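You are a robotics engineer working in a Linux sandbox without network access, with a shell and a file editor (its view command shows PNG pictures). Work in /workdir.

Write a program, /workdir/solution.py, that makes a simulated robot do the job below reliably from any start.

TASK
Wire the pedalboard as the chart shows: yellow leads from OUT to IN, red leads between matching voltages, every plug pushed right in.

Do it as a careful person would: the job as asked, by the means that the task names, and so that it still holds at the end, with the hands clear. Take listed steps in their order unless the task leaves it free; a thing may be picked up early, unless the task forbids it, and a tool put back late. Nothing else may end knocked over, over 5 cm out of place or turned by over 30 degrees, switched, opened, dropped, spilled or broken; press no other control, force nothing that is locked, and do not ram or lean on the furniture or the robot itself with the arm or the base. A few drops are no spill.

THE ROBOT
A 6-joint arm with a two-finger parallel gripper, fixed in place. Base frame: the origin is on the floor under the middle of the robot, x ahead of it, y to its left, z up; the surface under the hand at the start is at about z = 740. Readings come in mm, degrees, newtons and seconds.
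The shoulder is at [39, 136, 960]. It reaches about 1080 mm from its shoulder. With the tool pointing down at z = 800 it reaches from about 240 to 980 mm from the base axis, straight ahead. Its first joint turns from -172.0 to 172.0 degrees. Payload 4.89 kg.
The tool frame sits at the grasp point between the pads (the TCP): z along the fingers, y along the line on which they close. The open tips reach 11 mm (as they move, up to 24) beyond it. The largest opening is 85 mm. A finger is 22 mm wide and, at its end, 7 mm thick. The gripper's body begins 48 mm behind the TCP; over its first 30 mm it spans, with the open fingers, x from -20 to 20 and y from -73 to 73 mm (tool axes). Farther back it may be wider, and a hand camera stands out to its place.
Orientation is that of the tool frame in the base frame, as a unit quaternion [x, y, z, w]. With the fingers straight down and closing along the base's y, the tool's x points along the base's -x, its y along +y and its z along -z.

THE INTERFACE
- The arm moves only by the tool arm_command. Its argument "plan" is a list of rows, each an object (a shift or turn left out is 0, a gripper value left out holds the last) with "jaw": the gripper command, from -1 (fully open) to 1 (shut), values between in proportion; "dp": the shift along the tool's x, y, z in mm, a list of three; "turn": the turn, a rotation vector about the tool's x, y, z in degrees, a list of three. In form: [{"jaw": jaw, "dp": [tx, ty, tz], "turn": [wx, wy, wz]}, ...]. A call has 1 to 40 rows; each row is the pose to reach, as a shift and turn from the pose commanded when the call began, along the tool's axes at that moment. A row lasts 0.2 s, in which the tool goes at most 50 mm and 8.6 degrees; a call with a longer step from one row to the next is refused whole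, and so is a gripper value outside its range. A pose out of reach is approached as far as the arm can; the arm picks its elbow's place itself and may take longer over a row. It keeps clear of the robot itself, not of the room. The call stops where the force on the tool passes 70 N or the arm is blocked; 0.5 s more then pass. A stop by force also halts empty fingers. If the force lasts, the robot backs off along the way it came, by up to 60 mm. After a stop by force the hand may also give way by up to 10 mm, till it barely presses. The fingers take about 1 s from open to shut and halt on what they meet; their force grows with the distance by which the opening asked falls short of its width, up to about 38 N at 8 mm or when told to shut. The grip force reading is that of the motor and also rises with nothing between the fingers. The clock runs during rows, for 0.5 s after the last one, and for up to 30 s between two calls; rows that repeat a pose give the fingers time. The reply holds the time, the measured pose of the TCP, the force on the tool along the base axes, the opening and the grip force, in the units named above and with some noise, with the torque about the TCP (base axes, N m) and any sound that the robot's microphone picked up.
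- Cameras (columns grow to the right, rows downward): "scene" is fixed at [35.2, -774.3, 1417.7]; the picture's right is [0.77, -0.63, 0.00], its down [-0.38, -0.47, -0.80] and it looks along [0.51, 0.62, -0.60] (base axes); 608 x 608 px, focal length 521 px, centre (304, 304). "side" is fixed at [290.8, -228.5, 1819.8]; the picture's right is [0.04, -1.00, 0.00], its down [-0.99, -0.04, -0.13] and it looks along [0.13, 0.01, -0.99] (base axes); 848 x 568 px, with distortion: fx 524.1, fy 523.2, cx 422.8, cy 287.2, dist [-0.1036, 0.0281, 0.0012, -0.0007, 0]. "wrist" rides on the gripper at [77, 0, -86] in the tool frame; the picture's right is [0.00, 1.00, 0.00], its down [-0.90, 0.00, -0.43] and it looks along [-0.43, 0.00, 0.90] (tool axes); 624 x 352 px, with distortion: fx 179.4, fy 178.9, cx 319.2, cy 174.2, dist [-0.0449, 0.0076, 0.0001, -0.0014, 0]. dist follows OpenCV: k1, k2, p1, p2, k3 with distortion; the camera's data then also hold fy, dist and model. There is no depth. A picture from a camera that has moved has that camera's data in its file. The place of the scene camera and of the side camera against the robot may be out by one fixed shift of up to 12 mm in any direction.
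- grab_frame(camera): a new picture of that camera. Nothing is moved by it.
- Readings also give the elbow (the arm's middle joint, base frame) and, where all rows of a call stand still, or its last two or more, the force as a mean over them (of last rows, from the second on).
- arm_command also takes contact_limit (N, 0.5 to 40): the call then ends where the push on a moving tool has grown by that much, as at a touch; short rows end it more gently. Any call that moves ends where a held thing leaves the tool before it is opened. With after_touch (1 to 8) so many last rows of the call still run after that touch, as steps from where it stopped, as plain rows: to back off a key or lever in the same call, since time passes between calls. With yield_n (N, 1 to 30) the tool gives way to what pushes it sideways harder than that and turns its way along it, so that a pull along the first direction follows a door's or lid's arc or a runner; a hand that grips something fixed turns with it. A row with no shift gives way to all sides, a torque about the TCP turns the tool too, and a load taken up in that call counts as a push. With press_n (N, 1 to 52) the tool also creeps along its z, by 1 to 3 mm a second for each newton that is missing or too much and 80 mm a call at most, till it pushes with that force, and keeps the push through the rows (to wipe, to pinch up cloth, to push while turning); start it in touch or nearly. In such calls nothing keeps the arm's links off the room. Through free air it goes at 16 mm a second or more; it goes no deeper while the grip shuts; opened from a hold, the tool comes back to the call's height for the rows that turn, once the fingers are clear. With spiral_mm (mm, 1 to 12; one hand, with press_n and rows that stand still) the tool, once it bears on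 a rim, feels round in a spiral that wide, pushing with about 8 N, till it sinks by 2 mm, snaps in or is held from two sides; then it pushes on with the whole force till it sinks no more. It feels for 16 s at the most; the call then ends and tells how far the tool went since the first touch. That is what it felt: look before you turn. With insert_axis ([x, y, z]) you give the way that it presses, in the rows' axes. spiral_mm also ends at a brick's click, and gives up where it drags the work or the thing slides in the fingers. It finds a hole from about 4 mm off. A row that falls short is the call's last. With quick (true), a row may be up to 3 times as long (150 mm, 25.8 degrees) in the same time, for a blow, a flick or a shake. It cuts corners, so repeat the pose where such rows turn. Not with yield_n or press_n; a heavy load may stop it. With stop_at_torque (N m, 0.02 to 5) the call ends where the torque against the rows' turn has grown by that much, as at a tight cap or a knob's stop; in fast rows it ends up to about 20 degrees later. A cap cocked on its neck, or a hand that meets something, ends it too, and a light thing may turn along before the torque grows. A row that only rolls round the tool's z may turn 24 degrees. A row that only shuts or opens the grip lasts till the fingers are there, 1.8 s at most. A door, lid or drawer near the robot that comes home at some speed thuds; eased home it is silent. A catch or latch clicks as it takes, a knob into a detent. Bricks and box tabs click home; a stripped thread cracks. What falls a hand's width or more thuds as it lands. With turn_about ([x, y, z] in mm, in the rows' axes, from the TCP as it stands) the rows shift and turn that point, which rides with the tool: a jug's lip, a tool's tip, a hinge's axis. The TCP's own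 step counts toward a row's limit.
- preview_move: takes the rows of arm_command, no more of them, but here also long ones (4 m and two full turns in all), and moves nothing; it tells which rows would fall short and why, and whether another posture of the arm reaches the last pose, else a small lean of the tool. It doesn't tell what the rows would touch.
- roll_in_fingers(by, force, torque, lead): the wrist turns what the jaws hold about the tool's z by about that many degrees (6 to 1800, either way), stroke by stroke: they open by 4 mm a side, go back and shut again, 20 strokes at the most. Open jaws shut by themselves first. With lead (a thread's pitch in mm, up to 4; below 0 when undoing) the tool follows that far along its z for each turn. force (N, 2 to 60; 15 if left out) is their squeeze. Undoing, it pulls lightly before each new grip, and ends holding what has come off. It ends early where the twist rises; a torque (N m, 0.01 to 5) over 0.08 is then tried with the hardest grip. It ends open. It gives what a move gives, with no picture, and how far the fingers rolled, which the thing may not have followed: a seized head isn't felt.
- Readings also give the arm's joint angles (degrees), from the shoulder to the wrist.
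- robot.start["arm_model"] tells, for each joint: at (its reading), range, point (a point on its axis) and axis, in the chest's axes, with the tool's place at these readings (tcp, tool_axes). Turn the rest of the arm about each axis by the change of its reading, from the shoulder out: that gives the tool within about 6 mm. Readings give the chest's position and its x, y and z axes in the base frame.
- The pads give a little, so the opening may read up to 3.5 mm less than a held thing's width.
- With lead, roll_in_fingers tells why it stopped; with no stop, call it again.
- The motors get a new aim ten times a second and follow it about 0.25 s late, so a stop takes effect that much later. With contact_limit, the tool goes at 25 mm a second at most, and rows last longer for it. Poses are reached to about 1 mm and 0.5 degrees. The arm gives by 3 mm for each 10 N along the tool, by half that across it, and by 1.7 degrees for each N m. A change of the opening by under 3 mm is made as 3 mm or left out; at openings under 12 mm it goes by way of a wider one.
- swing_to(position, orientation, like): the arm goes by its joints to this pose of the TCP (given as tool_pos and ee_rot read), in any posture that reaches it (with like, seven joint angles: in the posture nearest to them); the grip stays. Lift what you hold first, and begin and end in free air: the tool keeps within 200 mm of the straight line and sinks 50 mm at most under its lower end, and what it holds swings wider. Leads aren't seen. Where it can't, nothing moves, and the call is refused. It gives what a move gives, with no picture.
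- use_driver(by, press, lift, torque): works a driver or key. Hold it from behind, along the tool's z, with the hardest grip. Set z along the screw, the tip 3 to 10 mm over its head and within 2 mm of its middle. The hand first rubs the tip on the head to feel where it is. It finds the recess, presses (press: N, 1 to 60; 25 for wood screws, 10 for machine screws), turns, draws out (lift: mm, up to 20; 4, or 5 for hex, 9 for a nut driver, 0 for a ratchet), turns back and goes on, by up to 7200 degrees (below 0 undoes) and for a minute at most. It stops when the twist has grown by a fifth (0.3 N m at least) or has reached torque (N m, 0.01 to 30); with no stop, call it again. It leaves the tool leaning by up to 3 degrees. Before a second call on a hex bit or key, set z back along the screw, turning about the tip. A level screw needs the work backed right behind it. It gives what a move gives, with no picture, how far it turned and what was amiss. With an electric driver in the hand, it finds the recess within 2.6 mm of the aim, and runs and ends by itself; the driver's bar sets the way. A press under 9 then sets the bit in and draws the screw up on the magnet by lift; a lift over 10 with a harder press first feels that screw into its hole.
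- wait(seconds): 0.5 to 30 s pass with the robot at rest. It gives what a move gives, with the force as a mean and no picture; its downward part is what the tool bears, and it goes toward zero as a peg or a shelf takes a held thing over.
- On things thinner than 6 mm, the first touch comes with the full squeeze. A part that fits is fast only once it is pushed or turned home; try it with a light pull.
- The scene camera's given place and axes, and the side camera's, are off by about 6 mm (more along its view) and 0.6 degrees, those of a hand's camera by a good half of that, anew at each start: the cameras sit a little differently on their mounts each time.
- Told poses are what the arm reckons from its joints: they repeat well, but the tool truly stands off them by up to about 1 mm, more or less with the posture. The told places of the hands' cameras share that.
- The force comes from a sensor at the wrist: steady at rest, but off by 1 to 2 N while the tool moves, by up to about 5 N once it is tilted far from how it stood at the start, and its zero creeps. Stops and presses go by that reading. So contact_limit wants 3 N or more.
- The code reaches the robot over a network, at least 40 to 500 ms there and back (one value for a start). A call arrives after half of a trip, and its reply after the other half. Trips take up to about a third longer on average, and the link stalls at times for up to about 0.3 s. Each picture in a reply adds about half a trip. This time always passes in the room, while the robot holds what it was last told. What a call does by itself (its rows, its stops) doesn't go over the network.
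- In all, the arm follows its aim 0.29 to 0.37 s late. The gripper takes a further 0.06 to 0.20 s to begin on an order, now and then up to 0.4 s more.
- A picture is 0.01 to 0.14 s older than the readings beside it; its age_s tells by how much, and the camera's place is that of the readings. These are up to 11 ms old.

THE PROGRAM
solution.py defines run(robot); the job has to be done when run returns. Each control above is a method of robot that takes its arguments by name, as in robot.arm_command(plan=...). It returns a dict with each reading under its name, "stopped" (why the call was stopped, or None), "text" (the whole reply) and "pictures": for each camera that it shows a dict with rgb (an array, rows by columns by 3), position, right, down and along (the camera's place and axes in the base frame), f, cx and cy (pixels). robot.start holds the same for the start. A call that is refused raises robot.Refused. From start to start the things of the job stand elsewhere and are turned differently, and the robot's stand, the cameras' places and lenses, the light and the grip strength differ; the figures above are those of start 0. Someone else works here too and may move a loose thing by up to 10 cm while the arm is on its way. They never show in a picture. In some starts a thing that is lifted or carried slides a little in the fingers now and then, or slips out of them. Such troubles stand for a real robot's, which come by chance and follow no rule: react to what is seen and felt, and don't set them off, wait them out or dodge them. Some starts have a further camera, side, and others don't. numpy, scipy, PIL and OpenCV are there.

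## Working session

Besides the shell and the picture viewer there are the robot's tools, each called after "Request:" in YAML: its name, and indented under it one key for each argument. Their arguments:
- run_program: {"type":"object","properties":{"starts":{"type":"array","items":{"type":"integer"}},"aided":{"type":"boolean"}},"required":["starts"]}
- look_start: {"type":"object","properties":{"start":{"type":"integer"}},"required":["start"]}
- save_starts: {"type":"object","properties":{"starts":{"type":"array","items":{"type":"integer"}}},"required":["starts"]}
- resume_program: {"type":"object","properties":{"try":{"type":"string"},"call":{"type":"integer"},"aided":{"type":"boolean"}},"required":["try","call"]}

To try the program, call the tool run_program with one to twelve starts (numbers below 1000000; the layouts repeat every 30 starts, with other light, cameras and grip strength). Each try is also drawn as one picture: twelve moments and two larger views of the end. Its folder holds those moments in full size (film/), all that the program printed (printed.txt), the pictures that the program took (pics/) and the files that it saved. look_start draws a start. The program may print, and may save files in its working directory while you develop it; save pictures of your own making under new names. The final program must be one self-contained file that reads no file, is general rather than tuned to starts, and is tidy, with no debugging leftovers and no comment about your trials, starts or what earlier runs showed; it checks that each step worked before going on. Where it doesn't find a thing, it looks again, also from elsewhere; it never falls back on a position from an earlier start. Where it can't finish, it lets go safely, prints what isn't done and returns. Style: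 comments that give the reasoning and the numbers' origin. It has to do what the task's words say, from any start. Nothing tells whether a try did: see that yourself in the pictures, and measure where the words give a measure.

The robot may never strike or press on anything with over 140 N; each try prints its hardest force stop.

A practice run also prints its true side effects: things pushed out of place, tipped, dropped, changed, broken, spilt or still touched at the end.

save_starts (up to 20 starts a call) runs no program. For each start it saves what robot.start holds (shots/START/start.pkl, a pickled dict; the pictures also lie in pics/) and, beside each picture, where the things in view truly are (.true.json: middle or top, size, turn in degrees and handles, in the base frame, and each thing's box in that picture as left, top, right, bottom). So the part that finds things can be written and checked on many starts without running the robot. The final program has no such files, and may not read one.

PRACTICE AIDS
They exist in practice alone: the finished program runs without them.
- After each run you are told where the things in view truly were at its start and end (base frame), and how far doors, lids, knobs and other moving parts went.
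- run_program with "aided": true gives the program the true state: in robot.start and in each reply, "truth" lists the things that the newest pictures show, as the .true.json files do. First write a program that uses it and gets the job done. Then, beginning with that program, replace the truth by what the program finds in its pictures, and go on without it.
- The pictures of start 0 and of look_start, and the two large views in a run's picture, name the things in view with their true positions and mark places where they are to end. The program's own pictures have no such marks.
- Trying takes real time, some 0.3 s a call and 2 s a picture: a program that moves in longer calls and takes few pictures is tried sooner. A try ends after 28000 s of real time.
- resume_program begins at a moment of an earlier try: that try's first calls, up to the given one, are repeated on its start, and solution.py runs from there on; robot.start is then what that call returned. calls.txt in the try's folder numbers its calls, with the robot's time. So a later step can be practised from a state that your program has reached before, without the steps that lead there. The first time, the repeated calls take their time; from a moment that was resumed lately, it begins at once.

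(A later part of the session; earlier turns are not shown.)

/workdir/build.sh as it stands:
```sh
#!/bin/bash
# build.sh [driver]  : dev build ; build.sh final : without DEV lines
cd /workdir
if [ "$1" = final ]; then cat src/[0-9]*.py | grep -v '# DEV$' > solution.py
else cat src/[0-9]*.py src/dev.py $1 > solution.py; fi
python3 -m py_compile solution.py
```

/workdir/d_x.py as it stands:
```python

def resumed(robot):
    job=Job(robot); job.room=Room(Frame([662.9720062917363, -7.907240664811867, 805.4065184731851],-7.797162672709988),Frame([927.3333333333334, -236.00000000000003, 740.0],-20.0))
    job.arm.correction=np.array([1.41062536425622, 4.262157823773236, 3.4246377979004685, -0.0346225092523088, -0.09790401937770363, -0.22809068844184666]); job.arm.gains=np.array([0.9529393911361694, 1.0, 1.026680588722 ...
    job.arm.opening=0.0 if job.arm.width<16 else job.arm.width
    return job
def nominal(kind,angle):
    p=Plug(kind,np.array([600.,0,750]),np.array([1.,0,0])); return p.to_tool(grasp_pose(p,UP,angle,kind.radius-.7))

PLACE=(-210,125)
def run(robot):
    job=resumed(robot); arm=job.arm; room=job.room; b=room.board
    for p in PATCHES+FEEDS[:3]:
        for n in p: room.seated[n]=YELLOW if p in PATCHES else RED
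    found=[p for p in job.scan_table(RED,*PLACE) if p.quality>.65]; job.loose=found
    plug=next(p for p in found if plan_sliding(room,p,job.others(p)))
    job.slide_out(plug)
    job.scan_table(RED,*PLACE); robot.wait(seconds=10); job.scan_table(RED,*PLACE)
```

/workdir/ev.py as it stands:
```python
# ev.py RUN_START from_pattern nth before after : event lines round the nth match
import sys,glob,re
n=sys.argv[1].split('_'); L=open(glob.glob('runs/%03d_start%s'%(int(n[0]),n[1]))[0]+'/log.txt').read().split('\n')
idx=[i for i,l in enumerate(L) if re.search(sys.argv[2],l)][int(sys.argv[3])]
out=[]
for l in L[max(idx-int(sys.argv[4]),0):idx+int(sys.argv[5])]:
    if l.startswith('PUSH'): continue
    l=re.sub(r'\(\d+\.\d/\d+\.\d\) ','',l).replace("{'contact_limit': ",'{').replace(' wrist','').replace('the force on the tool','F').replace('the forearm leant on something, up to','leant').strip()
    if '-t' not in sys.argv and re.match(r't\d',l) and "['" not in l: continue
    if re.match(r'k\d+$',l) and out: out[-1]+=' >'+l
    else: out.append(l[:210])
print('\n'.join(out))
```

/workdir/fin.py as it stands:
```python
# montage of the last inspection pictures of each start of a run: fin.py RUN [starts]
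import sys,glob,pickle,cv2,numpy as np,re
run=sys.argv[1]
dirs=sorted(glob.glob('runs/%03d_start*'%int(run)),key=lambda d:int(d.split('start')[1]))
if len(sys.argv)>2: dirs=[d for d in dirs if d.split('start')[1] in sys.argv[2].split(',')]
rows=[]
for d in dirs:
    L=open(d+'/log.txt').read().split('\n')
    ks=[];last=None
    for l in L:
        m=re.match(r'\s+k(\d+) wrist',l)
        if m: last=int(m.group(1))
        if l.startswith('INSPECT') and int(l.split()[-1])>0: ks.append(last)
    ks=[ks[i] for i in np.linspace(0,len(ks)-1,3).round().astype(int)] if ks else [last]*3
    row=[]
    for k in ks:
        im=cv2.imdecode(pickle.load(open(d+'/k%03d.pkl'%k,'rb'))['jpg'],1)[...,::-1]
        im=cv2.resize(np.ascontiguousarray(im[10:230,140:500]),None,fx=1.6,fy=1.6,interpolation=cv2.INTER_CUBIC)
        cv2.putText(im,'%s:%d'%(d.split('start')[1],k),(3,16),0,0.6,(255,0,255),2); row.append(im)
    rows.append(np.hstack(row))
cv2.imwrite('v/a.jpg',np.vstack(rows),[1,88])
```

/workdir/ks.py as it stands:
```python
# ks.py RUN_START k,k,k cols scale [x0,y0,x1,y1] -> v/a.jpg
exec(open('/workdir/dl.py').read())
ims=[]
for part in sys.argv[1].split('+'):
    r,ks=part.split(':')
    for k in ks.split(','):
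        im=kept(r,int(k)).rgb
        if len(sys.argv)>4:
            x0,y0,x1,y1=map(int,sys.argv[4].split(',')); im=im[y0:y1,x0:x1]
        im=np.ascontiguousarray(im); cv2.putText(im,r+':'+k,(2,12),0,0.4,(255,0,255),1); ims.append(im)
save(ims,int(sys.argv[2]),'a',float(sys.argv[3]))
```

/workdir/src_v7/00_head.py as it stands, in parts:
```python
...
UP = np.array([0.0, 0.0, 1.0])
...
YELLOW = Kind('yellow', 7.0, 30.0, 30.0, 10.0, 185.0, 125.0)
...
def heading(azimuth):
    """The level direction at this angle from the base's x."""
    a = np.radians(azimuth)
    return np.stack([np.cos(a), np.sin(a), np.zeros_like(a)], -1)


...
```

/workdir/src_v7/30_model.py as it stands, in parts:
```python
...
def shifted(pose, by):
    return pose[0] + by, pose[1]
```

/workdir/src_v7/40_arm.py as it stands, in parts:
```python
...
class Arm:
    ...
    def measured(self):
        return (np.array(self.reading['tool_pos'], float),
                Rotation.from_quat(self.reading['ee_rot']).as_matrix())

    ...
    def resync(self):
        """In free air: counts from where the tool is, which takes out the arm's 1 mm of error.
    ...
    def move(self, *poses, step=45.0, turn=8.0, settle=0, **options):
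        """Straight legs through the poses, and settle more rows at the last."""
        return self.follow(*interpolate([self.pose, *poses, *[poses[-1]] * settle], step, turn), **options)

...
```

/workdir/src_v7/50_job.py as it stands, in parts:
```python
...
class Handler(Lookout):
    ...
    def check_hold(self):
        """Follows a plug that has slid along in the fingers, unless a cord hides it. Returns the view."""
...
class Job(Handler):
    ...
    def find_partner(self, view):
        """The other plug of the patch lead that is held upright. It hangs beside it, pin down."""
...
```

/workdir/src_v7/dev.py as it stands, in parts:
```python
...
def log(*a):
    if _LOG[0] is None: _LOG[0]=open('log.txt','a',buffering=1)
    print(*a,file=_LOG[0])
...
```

View /workdir/v/a.jpg

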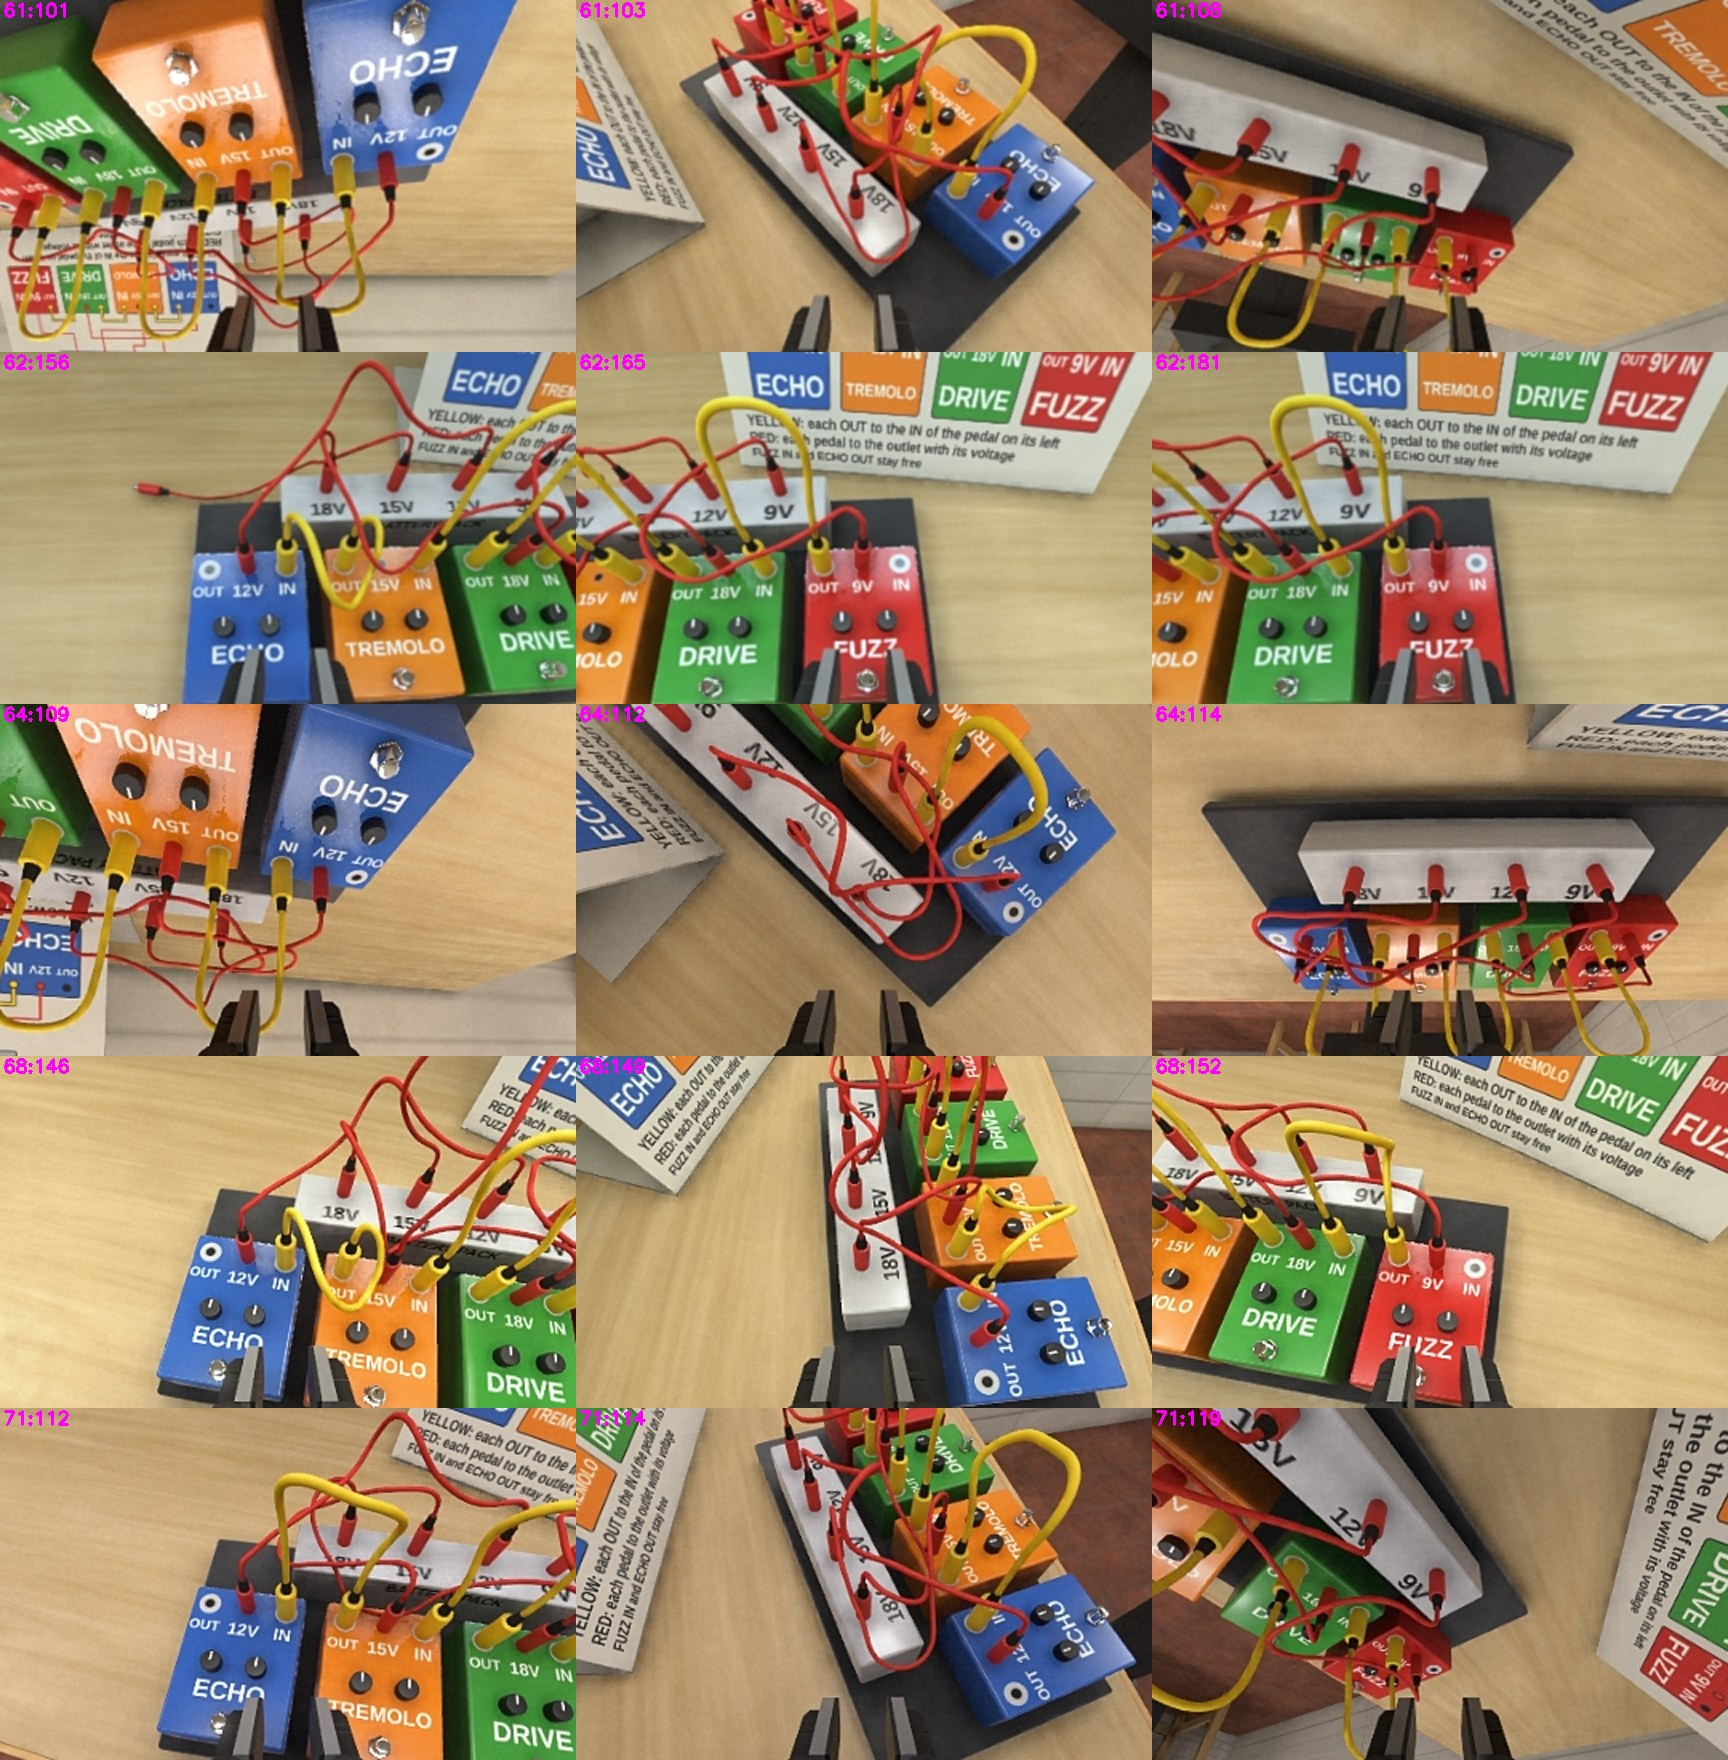

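```bash
cd /workdir && python3 fin.py 31 86,88,111,125,134
```

```text
(no output)
```

View /workdir/v/a.jpg

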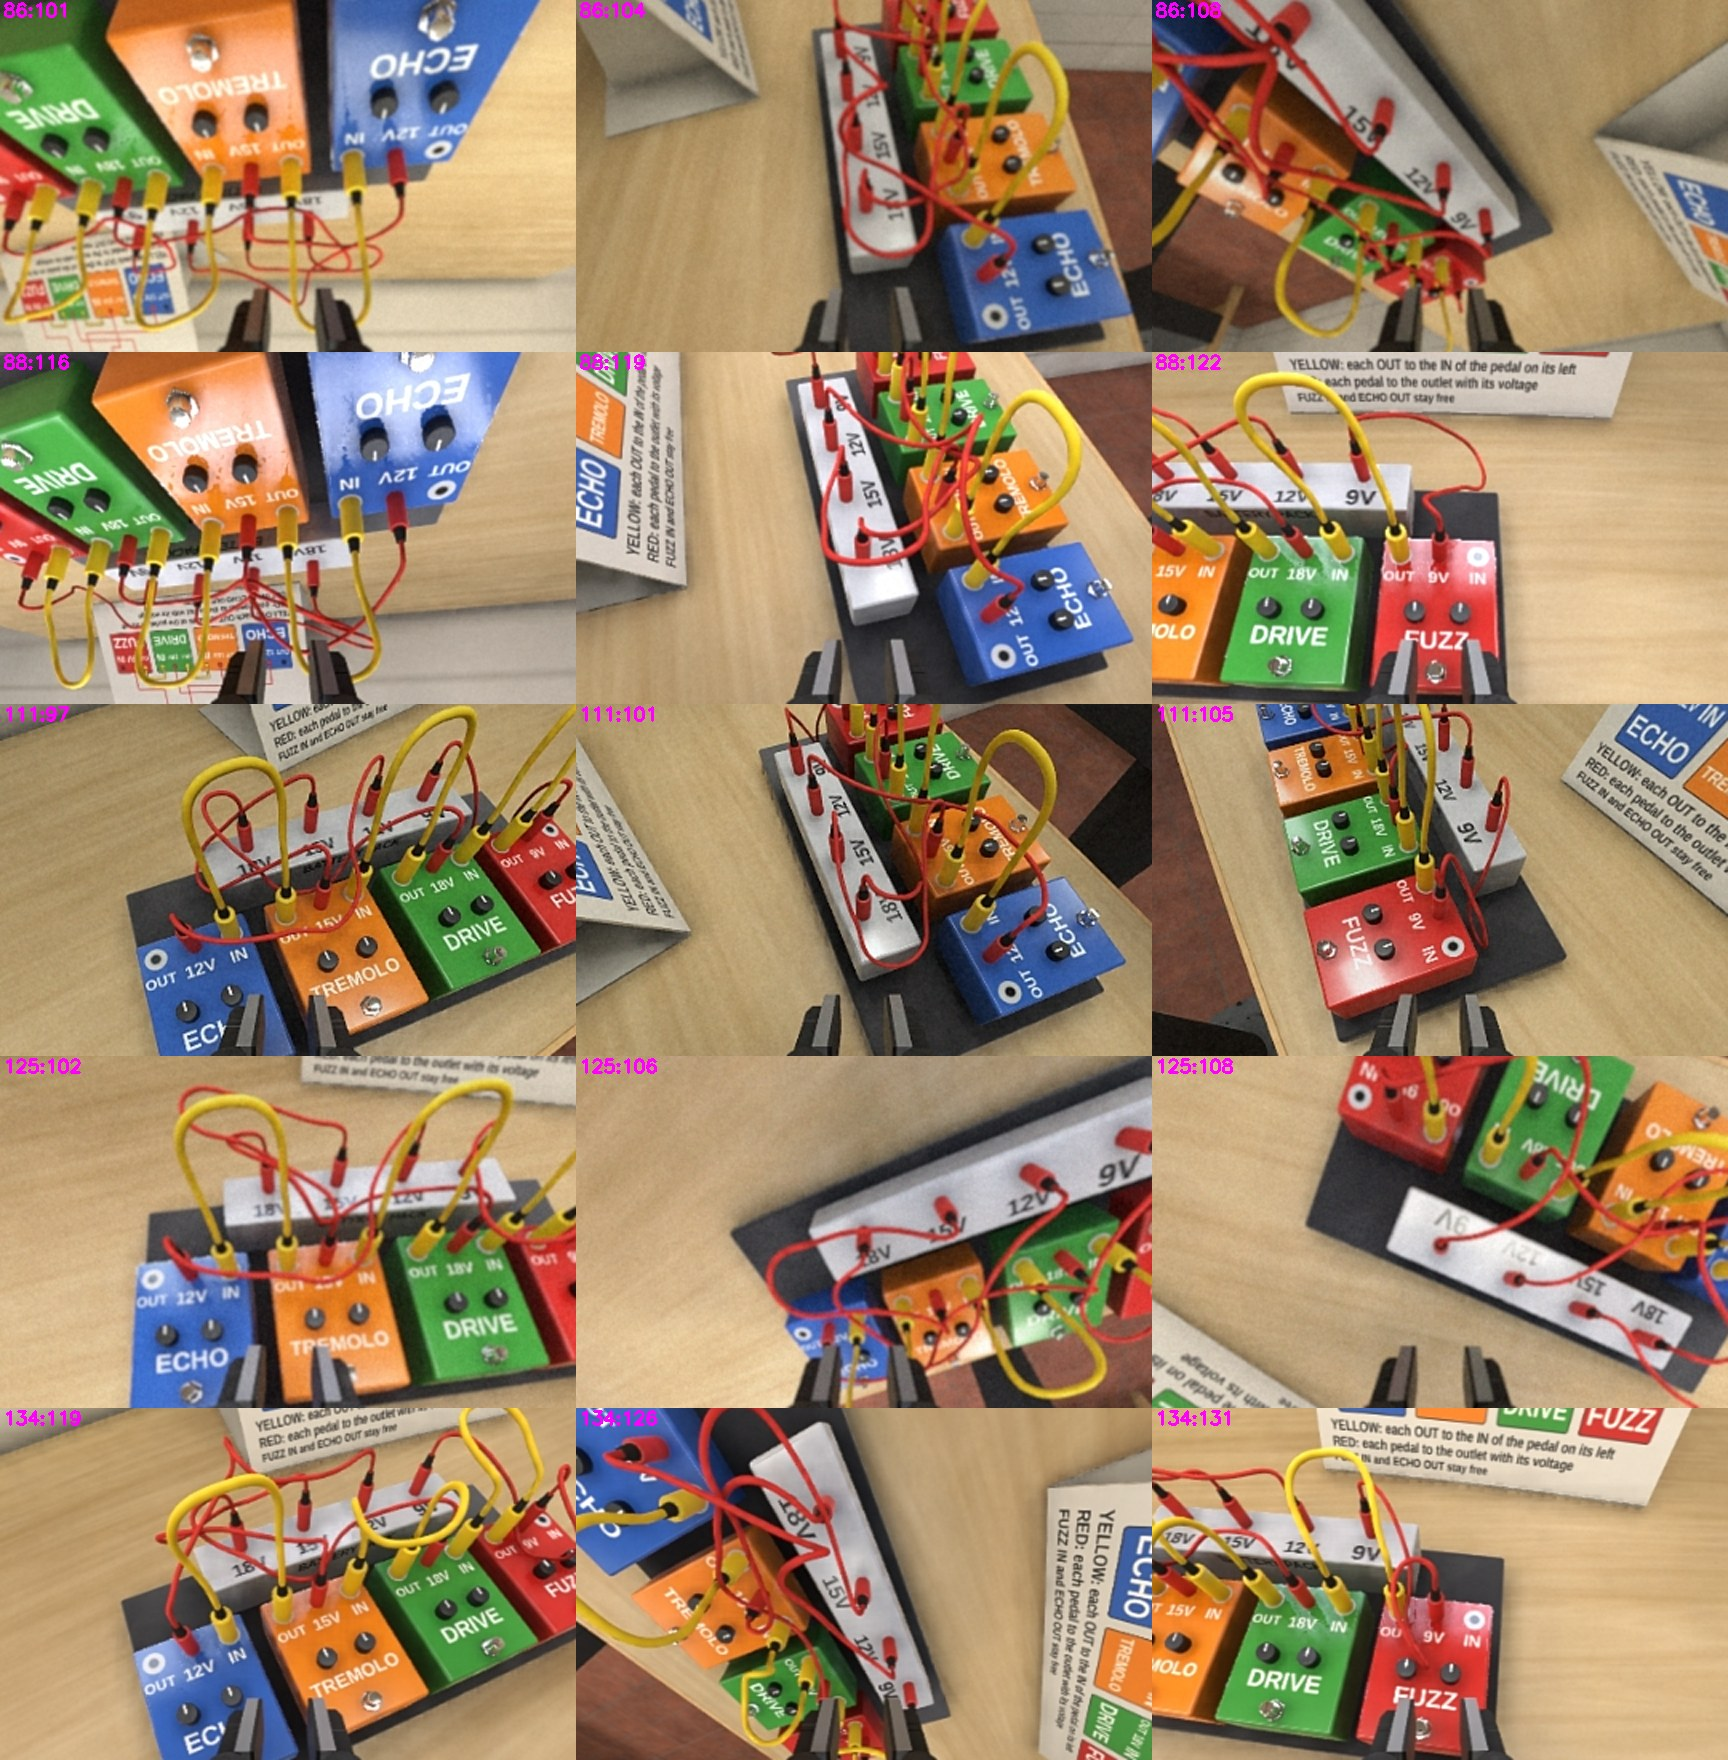

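```bash
cd /workdir && grep -E '^(MISS|PARTNER|TIP|STANDING|NO PARTNER|GRASP)' runs/031_start68/log.txt | head -70 | cut -c1-110; python3 ev.py 31_134 '^SETBACK' 1 8 14
```

```text
GRASP 11.8 [102.  54.   0.] 36.0 True 
PARTNER [ 27.   8. -44.] (-70 6 115.0 az79 el-79 q1.04) 
PARTNER [ 31.   2. -44.] (-73 -5 59.2 az70 el-80 q1.01) 
PARTNER [ 34.  -0. -44.] (-73 -5 59.4 az68 el-80 q1.03) 
PARTNER [ 37.  -2. -43.] (-73 -5 59.5 az65 el-80 q1.01) 
PARTNER [ 39.  -3. -43.] (-73 -5 59.3 az64 el-80 q1.03) 
PARTNER [ 29.   3. -48.] (-85 3 54.2 az67 el-78 q1.02) 
PARTNER [ 33.   2. -28.] (-82 1 45.2 az61 el-80 q1.03) 
TIP [ 0.  -0.6 -2.5  1.6 -0.6 -0.2 -0.2]
STANDING TREMOLO OUT 0 -29.375 -8.5 0.86 
MISS [-6.   6.2  0. ]
PARTNER [ 33.   2. -49.] (-70 -8 59.1 az63 el-81 q0.97) 
PARTNER [ 33.   2. -49.] (-73 -6 59.0 az65 el-80 q1.01) 
PARTNER [ 28.   2. -35.] (-79 -5 38.7 az60 el-83 q1.01) 
TIP [ 0.  -0.6 -2.5  1.6 -0.6 -0.2 -0.2 -0.2  4.6]
STANDING TREMOLO OUT 0 -21.125 0.4 0.96 
STANDING ECHO IN 0 -0.375 0.2 0.99 
STANDING TREMOLO OUT 0 -20.375 -0.4 0.94 
GRASP 21.6 [185. -36.   0.] 36.0 True 
STANDING TREMOLO OUT 0 -0.125 -1.3 0.76 
GRASP 11.7 [92. 54.  0.] 36.0 True 
PARTNER [-32.   7. -45.] (-40 6 113.6 az279 el-80 q1.03) 
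PARTNER [-31.   3. -43.] (-28 -3 61.0 az304 el-79 q0.96) 
PARTNER [-30.   6. -42.] (-29 -1 60.6 az297 el-79 q0.97) 
PARTNER [-28.   7. -40.] (-28 -3 61.0 az296 el-79 q0.96) 
PARTNER [-30.   0. -44.] (-33 -9 55.8 az295 el-79 q0.96) 
PARTNER [-32.  -5. -48.] (-33 -9 55.5 az293 el-79 q0.95) 
PARTNER [-38.   5. -29.] (-33 -6 42.3 az349 el-77 q0.96) 
TIP [ 0.  -1.  -0.6 -1.  -1.3 -1.  -0.6]
STANDING TREMOLO IN 6 -29.875 -5.0 0.87 
MISS [-7.3  2.2  0. ]
PARTNER [-31.   3. -47.] (-25 2 59.6 az302 el-78 q0.97) 
PARTNER [-31.   1. -47.] (-28 -6 59.6 az293 el-79 q0.96) 
PARTNER [-32.  -0. -47.] (-28 -7 59.7 az294 el-79 q0.99) 
PARTNER [-32.  -1. -46.] (-28 -6 59.0 az296 el-78 q0.96) 
PARTNER [-34.   1. -28.] (-27 -5 42.7 az314 el-80 q0.99) 
TIP [ 0.  -1.  -0.6 -1.  -1.3 -1.  -0.6 -0.6 -0.6 -0.6 -0.6]
STANDING TREMOLO IN 0 -29.375 1.5 0.85 
STANDING TREMOLO IN 6 -29.125 1.3 0.87 
MISS [ 2.6 -0.9  0. ]
PARTNER [-31.   0. -48.] (-28 -2 57.4 az292 el-79 q0.96) 
PARTNER [-29.   2. -50.] (-28 -2 57.5 az293 el-78 q0.97) 
PARTNER [-28.   5. -52.] (-28 -2 57.4 az294 el-78 q0.99) 
PARTNER [-26.   7. -53.] (-28 -2 57.5 az292 el-78 q0.95) 
PARTNER [-33.   1. -54.] (-36 -10 58.8 az293 el-79 q0.97) 
PARTNER [-36.   9. -35.] (-34 -10 42.2 az345 el-75 q0.99) 
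TIP [ 0.  -1.  -0.6 -1.  -1.3 -1.  -0.6 -0.6 -0.6 -0.6 -0.6 -0.6 -0.6 -0.6
STANDING TREMOLO IN 6 -29.875 -6.3 0.84 
MISS [-7.7  0.4  0. ]
PARTNER [-31.   1. -52.] (-23 -5 60.7 az296 el-78 q0.97) 
PARTNER [-29.   1. -51.] (-23 -5 60.3 az294 el-78 q0.96) 
PARTNER [-31.  -0. -53.] (-28 -6 56.6 az294 el-78 q0.97) 
PARTNER [-35.  -0. -56.] (-29 -5 56.5 az297 el-79 q0.97) 
PARTNER [-27.   0. -56.] (-19 -5 58.9 az293 el-77 q0.93) 
PARTNER [-38.   9. -38.] (-23 -3 41.7 az343 el-74 q0.97) 
TIP [ 0.  -1.  -0.6 -1.  -1.3 -1.  -0.6 -0.6 -0.6 -0.6 -0.6 -0.6 -0.6 -0.6
STANDING TREMOLO IN 0 -29.625 7.0 0.83 
STANDING TREMOLO IN 6 -28.875 7.1 0.85 
MISS [4.  7.4 0. ]
PARTNER [-32.   1. -58.] (-31 -7 57.8 az299 el-78 q0.95) 
PARTNER [-29.  -0. -58.] (-26 -10 58.5 az294 el-77 q0.96) 
PARTNER [-29.  -1. -61.] (-27 -9 56.7 az296 el-78 q0.94) 
PARTNER [-29.  -1. -40.] (-29 -9 44.5 az295 el-77 q0.98) 
TIP [ 0.  -1.  -0.6 -1.  -1.3 -1.  -0.6 -0.6 -0.6 -0.6 -0.6 -0.6 -0.6 -0.6
STANDING TREMOLO IN 6 -29.625 0.5 0.85 
MISS [ 2.7 -4.4  0. ]
PARTNER [-32.   2. -61.] (-32 -2 58.9 az301 el-78 q0.96) 
PARTNER [-31.   0. -61.] (-29 -7 59.2 az297 el-78 q0.94) 
PARTNER [-31.  -1. -62.] (-29 -7 58.9 az297 el-79 q0.93) 
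PARTNER [-31.  -3. -62.] (-29 -6 58.5 az295 el-78 q0.90) Traceback (most recent call last):
  File "/workdir/ev.py", line 4, in <module>
    idx=[i for i,l in enumerate(L) if re.search(sys.argv[2],l)][int(sys.argv[3])]
        ~~~~~~~~~~~~~~~~~~~~~~~~~~~~~~~~~~~~~~~~~~~~~~~~~~~~~~~^^^^^^^^^^^^^^^^^^
IndexError: list index out of range
```

```bash
cd /workdir && python3 ev.py 31_134 '^SETBACK' 0 10 16 | cut -c1-200; python3 - <<'EOF'
import glob,re,numpy as np
tot=fro=0; after={}
for d in sorted(glob.glob('/workdir/runs/03[1]_start*')+glob.glob('/workdir/runs/02[25]_start*')):
    prev=None; n=0; f=0
    for l in open(d+'/log.txt'):
        if l.startswith('PARTNER'):
            m=re.match(r'PARTNER \[(.*?)\] \((\S+) (\S+) (\S+)',l); off=np.array(m.group(1).split(),float); p=np.array(m.group(2,3,4),float)
            if prev is not None and p[2]>50 and 50<prev[1][2]<75:
                hand=(p-off)-(prev[1]-prev[0]); n+=1
                if np.linalg.norm(p-prev[1])<0.5*np.linalg.norm(hand) and np.linalg.norm(hand)>2: f+=1
            prev=(off,p)
        elif l.startswith(('TIP','GRASP')): prev=None
    print(d[-11:],n,f,end=' | ')
EOF
```

```text
k098
FIT 3 (-320 -124 -60.2 az251 el8 q0.61) >k099
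SLIDE (-320 -124 -60.2 az251 el8 q0.61) ['(-322 -108 -60.2 az277 el0 q0.92)', '(-320 -124 -60.2 az257 el0 q0.91)'] [ 35.4 -25.3   0. ] >k100
SETBACK ('9V', 'FUZZ DC') there was no room to take the plug >k101
RESYNC [ 0.7  0.5 -0.2] >k102 >k103
BOARD AT [0.3 0.  0. ] -0.01 3 [ 3.7 -8.   0. ] >k104
SCAN red -320 -118 ['(-295 -137 -59.5 az244 el0 q1.05)', '(-295 -108 -59.5 az285 el0 q1.04)'] >k105
FIT 2 (-296 -136 -59.1 az243 el4 q0.93)
022_start46 4 1 | 022_start47 2 0 | 022_start48 8 1 | 022_start49 9 1 | 022_start50 12 5 | 022_start51 4 0 | 022_start52 9 5 | 022_start53 6 3 | 022_start54 11 4 | 022_start65 11 2 | 022_start67 20 11 | 022_start74 0 0 | 25_start104 5 0 | 025_start41 12 8 | 025_start56 10 2 | 025_start57 11 5 | 025_start58 8 1 | 025_start59 12 6 | 025_start60 17 8 | 025_start63 5 1 | 025_start76 4 1 | 025_start81 7 0 | 025_start84 15 6 | 025_start95 14 6 | 31_start111 4 0 | 31_start125 5 0 | 31_start134 7 1 | 031_start61 10 7 | 031_start62 12 5 | 031_start64 6 2 | 031_start68 28 12 | 031_start71 7 1 | 031_start86 6 0 | 031_start88 4 2 | 
```

```bash
cd /workdir && cat mkres.py; cat d_roll.py | head -40; python3 ev.py 31_68 '^PARTNER' 0 6 22 -t | cut -c1-150; sed -n 28,50p runs/031_start68/calls.txt | cut -c1-100
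```

```text
# mkres.py RUN_START : prelude for resumed drivers (board, camera, chart from the run's first pictures)
exec(open('/workdir/dl.py').read())
r=sys.argv[1]; s=int(r.split('_')[1])%30
o,f,co,cf=pickle.load(open('boards.pkl','rb'))[s]
V=[kept(r,k) for k in (1,2,3,4)]; b,corr,n,e=calibrate(V,Frame(o,f)); g=white_balance(V,b)
print(f'''
def resumed(robot):
    job=Job(robot); job.room=Room(Frame({b.origin.tolist()},{b.facing}),Frame({co.tolist()},{cf}))
    job.arm.correction=np.array({corr.tolist()}); job.arm.gains=np.array({g.tolist()},np.float32)
    job.arm.opening=0.0 if job.arm.width<16 else job.arm.width
    return job
def nominal(kind,angle):
    p=Plug(kind,np.array([600.,0,750]),np.array([1.,0,0])); return p.to_tool(grasp_pose(p,UP,angle,kind.radius-.7))
''')
def run(robot):
    job=resumed(robot); arm=job.arm; room=job.room; b=room.board
    for p in PATCHES+FEEDS[:3]:
        for n in p: room.seated[n]=YELLOW if p in PATCHES else RED
    found=[p for p in job.scan_table(RED,*PLACE) if p.quality>.65]; job.loose=found
    plug=next(p for p in found if plan_sliding(room,p,job.others(p)))
    job.slide_out(plug)
    job.scan_table(RED,*PLACE); robot.wait(seconds=10); job.scan_table(RED,*PLACE)
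t29 2r  p [578.3, -304.9, 778.3] F [-2.9, 3.8, 0.6] w 25.6 e1.2/0.20
t31 5r {8.0} p [578.8, -305.5, 763.2] F [-2.8, 3.6, 0.7] w 25.6 e0.5/0.20
t32 2r  p [578.8, -305.5, 763.3] F [-2.8, 3.5, 1.1] w 14.4 e0.5/0.20
t40 31r  p [666.7, 103.9, 980.7] F [1.6, -0.7, 0.0] w 14.4 e0.5/0.16 >k008
HOLD 0.375
PARTNER [ 27.   8. -44.] (-70 6 115.0 az79 el-79 q1.04)
t43 14r  p [663.0, 111.8, 924.7] F [1.6, -0.9, 0.1] w 14.4 e0.5/0.38 >k009
HOLD 0.125
PARTNER [ 31.   2. -44.] (-73 -5 59.2 az70 el-80 q1.01)
t47 13r  p [665.1, 114.8, 925.4] F [2.0, -0.9, 0.1] w 14.4 e0.4/0.38 >k010
HOLD 0.375
PARTNER [ 34.  -0. -44.] (-73 -5 59.4 az68 el-80 q1.03)
t50 13r  p [666.5, 117.8, 925.1] F [1.7, -1.1, -0.4] w 14.4 e0.5/0.38 >k011
HOLD -0.125
PARTNER [ 37.  -2. -43.] (-73 -5 59.5 az65 el-80 q1.01)
t54 13r  p [667.9, 120.1, 924.7] F [1.6, -0.8, -0.0] w 14.4 e0.4/0.38 >k012
HOLD 0.125
PARTNER [ 39.  -3. -43.] (-73 -5 59.3 az64 el-80 q1.03)
t58 13r  p [669.0, 123.7, 924.9] F [2.0, -0.8, -0.3] w 14.4 e0.5/0.38 >k013
HOLD -0.125
PARTNER [ 29.   3. -48.] (-85 3 54.2 az67 el-78 q1.02)
t59 5r  p [668.9, 123.7, 894.9] F [1.4, -1.0, 0.2] w 14.4 e0.6/0.28
28 57.5 s arm_command
29 57.5 s grab_frame
30 59.4 s arm_command
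31 59.5 s grab_frame
32 63.4 s arm_command
33 63.4 s grab_frame
34 65.3 s arm_command
35 68.6 s arm_command
36 68.7 s grab_frame
37 72.2 s arm_command
38 72.3 s grab_frame
39 74.1 s arm_command
40 74.2 s grab_frame
41 78.5 s arm_command
42 78.6 s grab_frame
43 80.0 s arm_command
44 81.2 s arm_command
45 82.5 s arm_command
46 83.9 s arm_command
47 85.2 s arm_command
48 86.6 s arm_command
49 88.0 s arm_command
50 89.3 s arm_command
```

```bash
cd /workdir && python3 mkres.py 31_68 > pre68.py && cat > d_hop.py <<'EOF'
def run(robot):
    job=resumed(robot); arm=job.arm; b=job.room.board
    job.held=nominal(YELLOW,36.0); arm.resync()
    base=arm.pose; rng=np.random.default_rng(1)
    last=job.find_partner(job.check_hold()).tip; at=arm.measured[0]
    pats={'A':([15],15),'B':([30],30),'C':([15,15],15),'D':([30,30],30),'E':([40],20),'F':([25,-5],30)}
    res={k:[] for k in pats}; a=0
    for rep in range(7):
      for k,(hops,step) in pats.items():
        a+=rng.uniform(110,250); goal=shifted(base,2.5*heading(a))
        arm.move(*[shifted(goal,h*UP) for h in hops],goal,step=step+1,settle=10)
        p=job.find_partner(job.check_hold()).tip; d=(arm.measured[0]-at)[:2]
        res[k].append('%.1f/%.1f'%((p-last)[:2]@d/(d@d), np.linalg.norm((p-last)[:2]-d))); last,at=p,arm.measured[0]
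    for k in res: print(k,*res[k])
EOF
cat pre68.py d_hop.py > d_x.py && ./build.sh d_x.py
```

```text
(no output)
```

Request:
resume_program:
  try: "031_start68"
  call: 21

```text
start 68: the program ran to its end; ended at 193 s after 85 calls; force stops 0; side effects: wk patch lead1 b is still touched; picture: runs/032_start68/film.png
truly, at the start (base frame, mm): yellow patch lead middle [570.0, -363.0, 744.0]; yellow patch plug middle [533.0, -288.0, 747.0], turned 32.0 degrees; yellow patch plug middle [575.0, -280.0, 747.0], turned 175.0 degrees; yellow patch lead middle [723.0, -365.0, 744.0]; yellow patch plug middle [700.0, -286.0, 747.0], turned 22.0 degrees; yellow patch plug middle [742.0, -284.0, 747.0], turned 165.0 degrees; yellow patch lead middle [798.0, -370.0, 744.0]; yellow patch plug middle [777.0, -290.0, 747.0], turned 21.0 degrees; yellow patch plug middle [819.0, -290.0, 747.0], turned 163.0 degrees; red power lead middle [570.0, 365.0, 742.0]; red power plug middle [519.0, 283.0, 746.0], turned -7.0 degrees; red power plug middle [559.0, 269.0, 746.0], turned 147.0 degrees; red power lead middle [637.0, 365.0, 742.0]; red power plug middle [616.0, 270.0, 746.0], turned 12.0 degrees; red power plug middle [658.0, 271.0, 746.0], turned 166.0 degrees; red power lead middle [761.0, 400.0, 742.0]
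truly, at the end (base frame, mm): yellow patch lead middle [686.0, 70.0, 937.0]; yellow patch plug middle [685.0, 77.0, 835.0], turned -1.0 degrees; yellow patch plug middle [680.0, 113.0, 899.0], turned -4.0 degrees; yellow patch lead middle [723.0, -365.0, 744.0]; yellow patch plug middle [700.0, -286.0, 747.0], turned 22.0 degrees; yellow patch plug middle [742.0, -284.0, 747.0], turned 165.0 degrees; yellow patch lead middle [798.0, -370.0, 744.0]; yellow patch plug middle [777.0, -290.0, 747.0], turned 21.0 degrees; yellow patch plug middle [819.0, -290.0, 747.0], turned 163.0 degrees; red power lead middle [570.0, 365.0, 742.0]; red power plug middle [519.0, 283.0, 746.0], turned -7.0 degrees; red power plug middle [559.0, 269.0, 746.0], turned 147.0 degrees; red power lead middle [637.0, 365.0, 742.0]; red power plug middle [616.0, 270.0, 746.0], turned 12.0 degrees; red power plug middle [658.0, 271.0, 746.0], turned 166.0 degrees; red power lead middle [761.0, 400.0, 742.0]
A 0.2/1.9 1.2/1.6 1.2/1.7 3.2/11.1 0.1/4.2 0.1/4.9 0.1/3.1
B 0.4/2.7 0.4/2.9 1.3/3.2 2.7/7.4 1.2/6.8 -0.8/9.8 0.3/4.8
C 0.7/1.5 0.3/3.0 1.2/3.4 1.9/5.4 0.1/4.5 0.9/4.0 0.0/5.1
D 0.9/0.4 0.7/1.3 1.4/2.7 1.4/4.9 0.1/4.1 1.6/2.7 -0.3/5.9
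E 0.9/0.4 1.0/0.7 -0.1/4.5 1.2/3.5 1.2/2.1 0.8/2.1 0.7/2.9
F 1.1/0.4 1.2/0.9 1.0/8.6 2.0/5.6 1.3/1.5 0.8/0.9 0.9/1.6
```

```bash
cd /workdir && grep '^PARTNER' runs/032_start68/log.txt | cut -c9-60 | paste - - - | head -16; python3 ks.py 32_68:1,2,3,20,30,42 3 1.6 170,60,470,330
```

```text
[ 32.   2. -44.] (-73 -4 59.0 az67 el-81 q1.02) 	[ 31.   4. -44.] (-73 -5 58.8 az69 el-81 q1.03) 	[ 33.   2. -46.] (-73 -4 56.2 az68 el-80 q1.01) 
[ 32.   3. -46.] (-72 -7 56.0 az66 el-80 q0.99) 	[ 32.   3. -49.] (-73 -4 53.8 az68 el-79 q1.00) 	[ 32.   2. -48.] (-70 -7 54.2 az64 el-80 q1.00) 
[ 31.   3. -51.] (-73 -3 50.8 az68 el-79 q0.98) 	[ 32.   1. -51.] (-69 -6 51.8 az69 el-80 q0.97) 	[ 34.   1. -53.] (-72 -6 49.3 az62 el-81 q0.96) 
[ 32.   3. -54.] (-69 -6 48.7 az63 el-79 q0.99) 	[ 33.   2. -55.] (-72 -4 47.7 az61 el-80 q0.96) 	[ 32.   1. -57.] (-70 -8 45.0 az68 el-80 q0.92) 
[ 32.   2. -57.] (-74 -4 45.1 az61 el-80 q0.94) 	[ 31.   0. -57.] (-72 -9 45.8 az67 el-80 q0.96) 	[ 32.   3. -57.] (-76 -7 45.4 az37 el-78 q0.97) 
[ 31.   0. -57.] (-71 -10 45.5 az62 el-79 q0.95) 	[ 28.   1. -59.] (-76 -7 43.5 az56 el-77 q0.96) 	[ 28.   5. -59.] (-76 -9 43.0 az42 el-76 q0.93) 
[ 36.   2. -57.] (-67 -4 45.2 az64 el-80 q0.96) 	[ 25.   0. -57.] (-79 -10 45.1 az62 el-76 q0.97) 	[ 32.  -0. -57.] (-69 -9 46.5 az62 el-79 q0.93) 
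[ 29.   4. -60.] (-77 -8 41.6 az48 el-77 q0.97) 	[ 30.  -1. -57.] (-70 -9 45.1 az66 el-79 q0.95) 	[ 30.   3. -58.] (-78 -10 43.3 az36 el-76 q0.97) 
[ 35.   1. -56.] (-68 -6 46.3 az53 el-79 q0.95) 	[ 35.   5. -57.] (-67 -5 45.7 az65 el-80 q0.95) 	[ 29.   2. -59.] (-77 -8 42.8 az40 el-77 q0.95) 
[ 25.   4. -63.] (-76 -5 40.0 az65 el-79 q0.92) 	[ 28.   1. -59.] (-77 -8 42.8 az47 el-77 q0.95) 	[ 30.   0. -55.] (-73 -11 46.7 az64 el-78 q0.96) 
[ 29.   1. -60.] (-77 -7 41.7 az50 el-78 q0.94) 	[ 25.   5. -62.] (-76 -5 40.0 az60 el-79 q0.92) 	[ 34.  -0. -56.] (-70 -6 46.0 az61 el-79 q0.95) 
[ 30.  -1. -56.] (-73 -12 45.5 az58 el-78 q0.96) 	[ 29.   2. -60.] (-77 -8 42.1 az47 el-78 q0.94) 	[ 27.   1. -56.] (-72 -9 45.8 az64 el-76 q0.96) 
[ 28.   1. -55.] (-76 -11 46.2 az53 el-76 q0.98) 	[ 25.   1. -56.] (-74 -10 45.6 az61 el-76 q0.96) 	[ 29.   2. -59.] (-78 -9 42.6 az39 el-77 q0.94) 
[ 25.   5. -62.] (-76 -6 40.1 az55 el-78 q0.95) 	[ 26.  -1. -60.] (-77 -7 42.1 az59 el-77 q0.97) 	[ 28.   1. -56.] (-73 -10 45.7 az63 el-77 q0.98) 
[ 29.   2. -61.] (-77 -7 41.3 az50 el-78 q0.97) 		
(864, 1440, 3)
```

View /workdir/v/a.jpg

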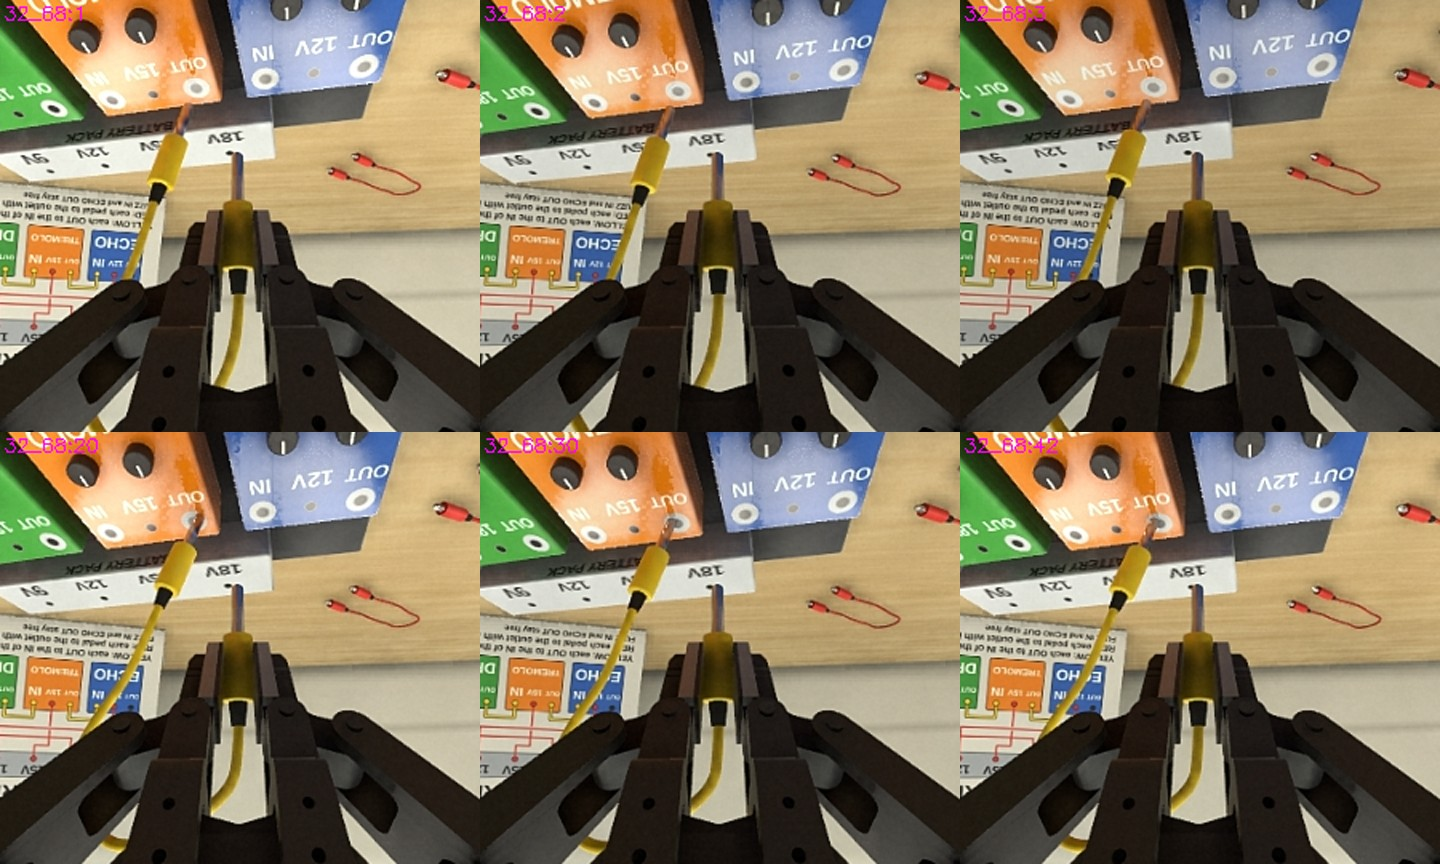

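```bash
cd /workdir && python3 ev.py 31_62 '^LAY' 1 16 3 | cut -c1-220; python3 ev.py 31_62 '^LAY' 0 14 3 | cut -c1-220; sed -n '/^def apart/,/^def [a-z_]*(.*):$/p;/^def paired/,/^$/p' src/20_plugs.py
```

```text
k078
SCAN red -291 27 ['(-297 -76 -59.5 az246 el0 q1.05)', '(-314 -106 -59.5 az258 el0 q0.59)'] >k079
SCAN red -340 -40 ['(-314 -110 -59.5 az241 el0 q1.04)', '(-297 -76 -59.5 az247 el0 q1.03)', '(-229 -163 -59.5 az268 el0 q0.82)'] >k080
FIT 2 (-297 -76 -60.6 az245 el2 q1.04) >k081
FIT 3 (-297 -77 -60.6 az246 el2 q1.05)
GRASP 10.1 [248.  54.  -0.] 36.0 True
LAY (-259 148 -59.5 az73 el0 q1.00)
k066
SCAN red -340 130 ['(-285 129 -59.5 az247 el0 q1.03)', '(-266 -30 -59.5 az266 el0 q1.02)', '(-270 11 -59.5 az269 el0 q1.02)'] >k067
FIT 2 (-269 10 -60.8 az269 el-1 q1.02) >k068
FIT 3 (-269 10 -60.9 az269 el-0 q1.03)
GRASP 14.7 [271.  54.  -0.] 36.0 True
LAY (-329 55 -59.5 az95 el0 q1.00)
def apart(plug, other):
    """Whether these are two plugs, and not two sightings of one."""
    return np.linalg.norm(plug.middle - other.middle) > 10 and np.linalg.norm(plug.boot - other.boot) > 5


def paired(plug, other):
def paired(plug, other):
    """Whether these lie as the two plugs of a lead that hasn't been touched: level, 42 mm apart."""
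    offset = other.middle - plug.middle
    return abs(np.linalg.norm(offset) - 42) < 5 and abs(offset @ plug.axis) < 10 and plug.axis @ other.axis > 0.97
```

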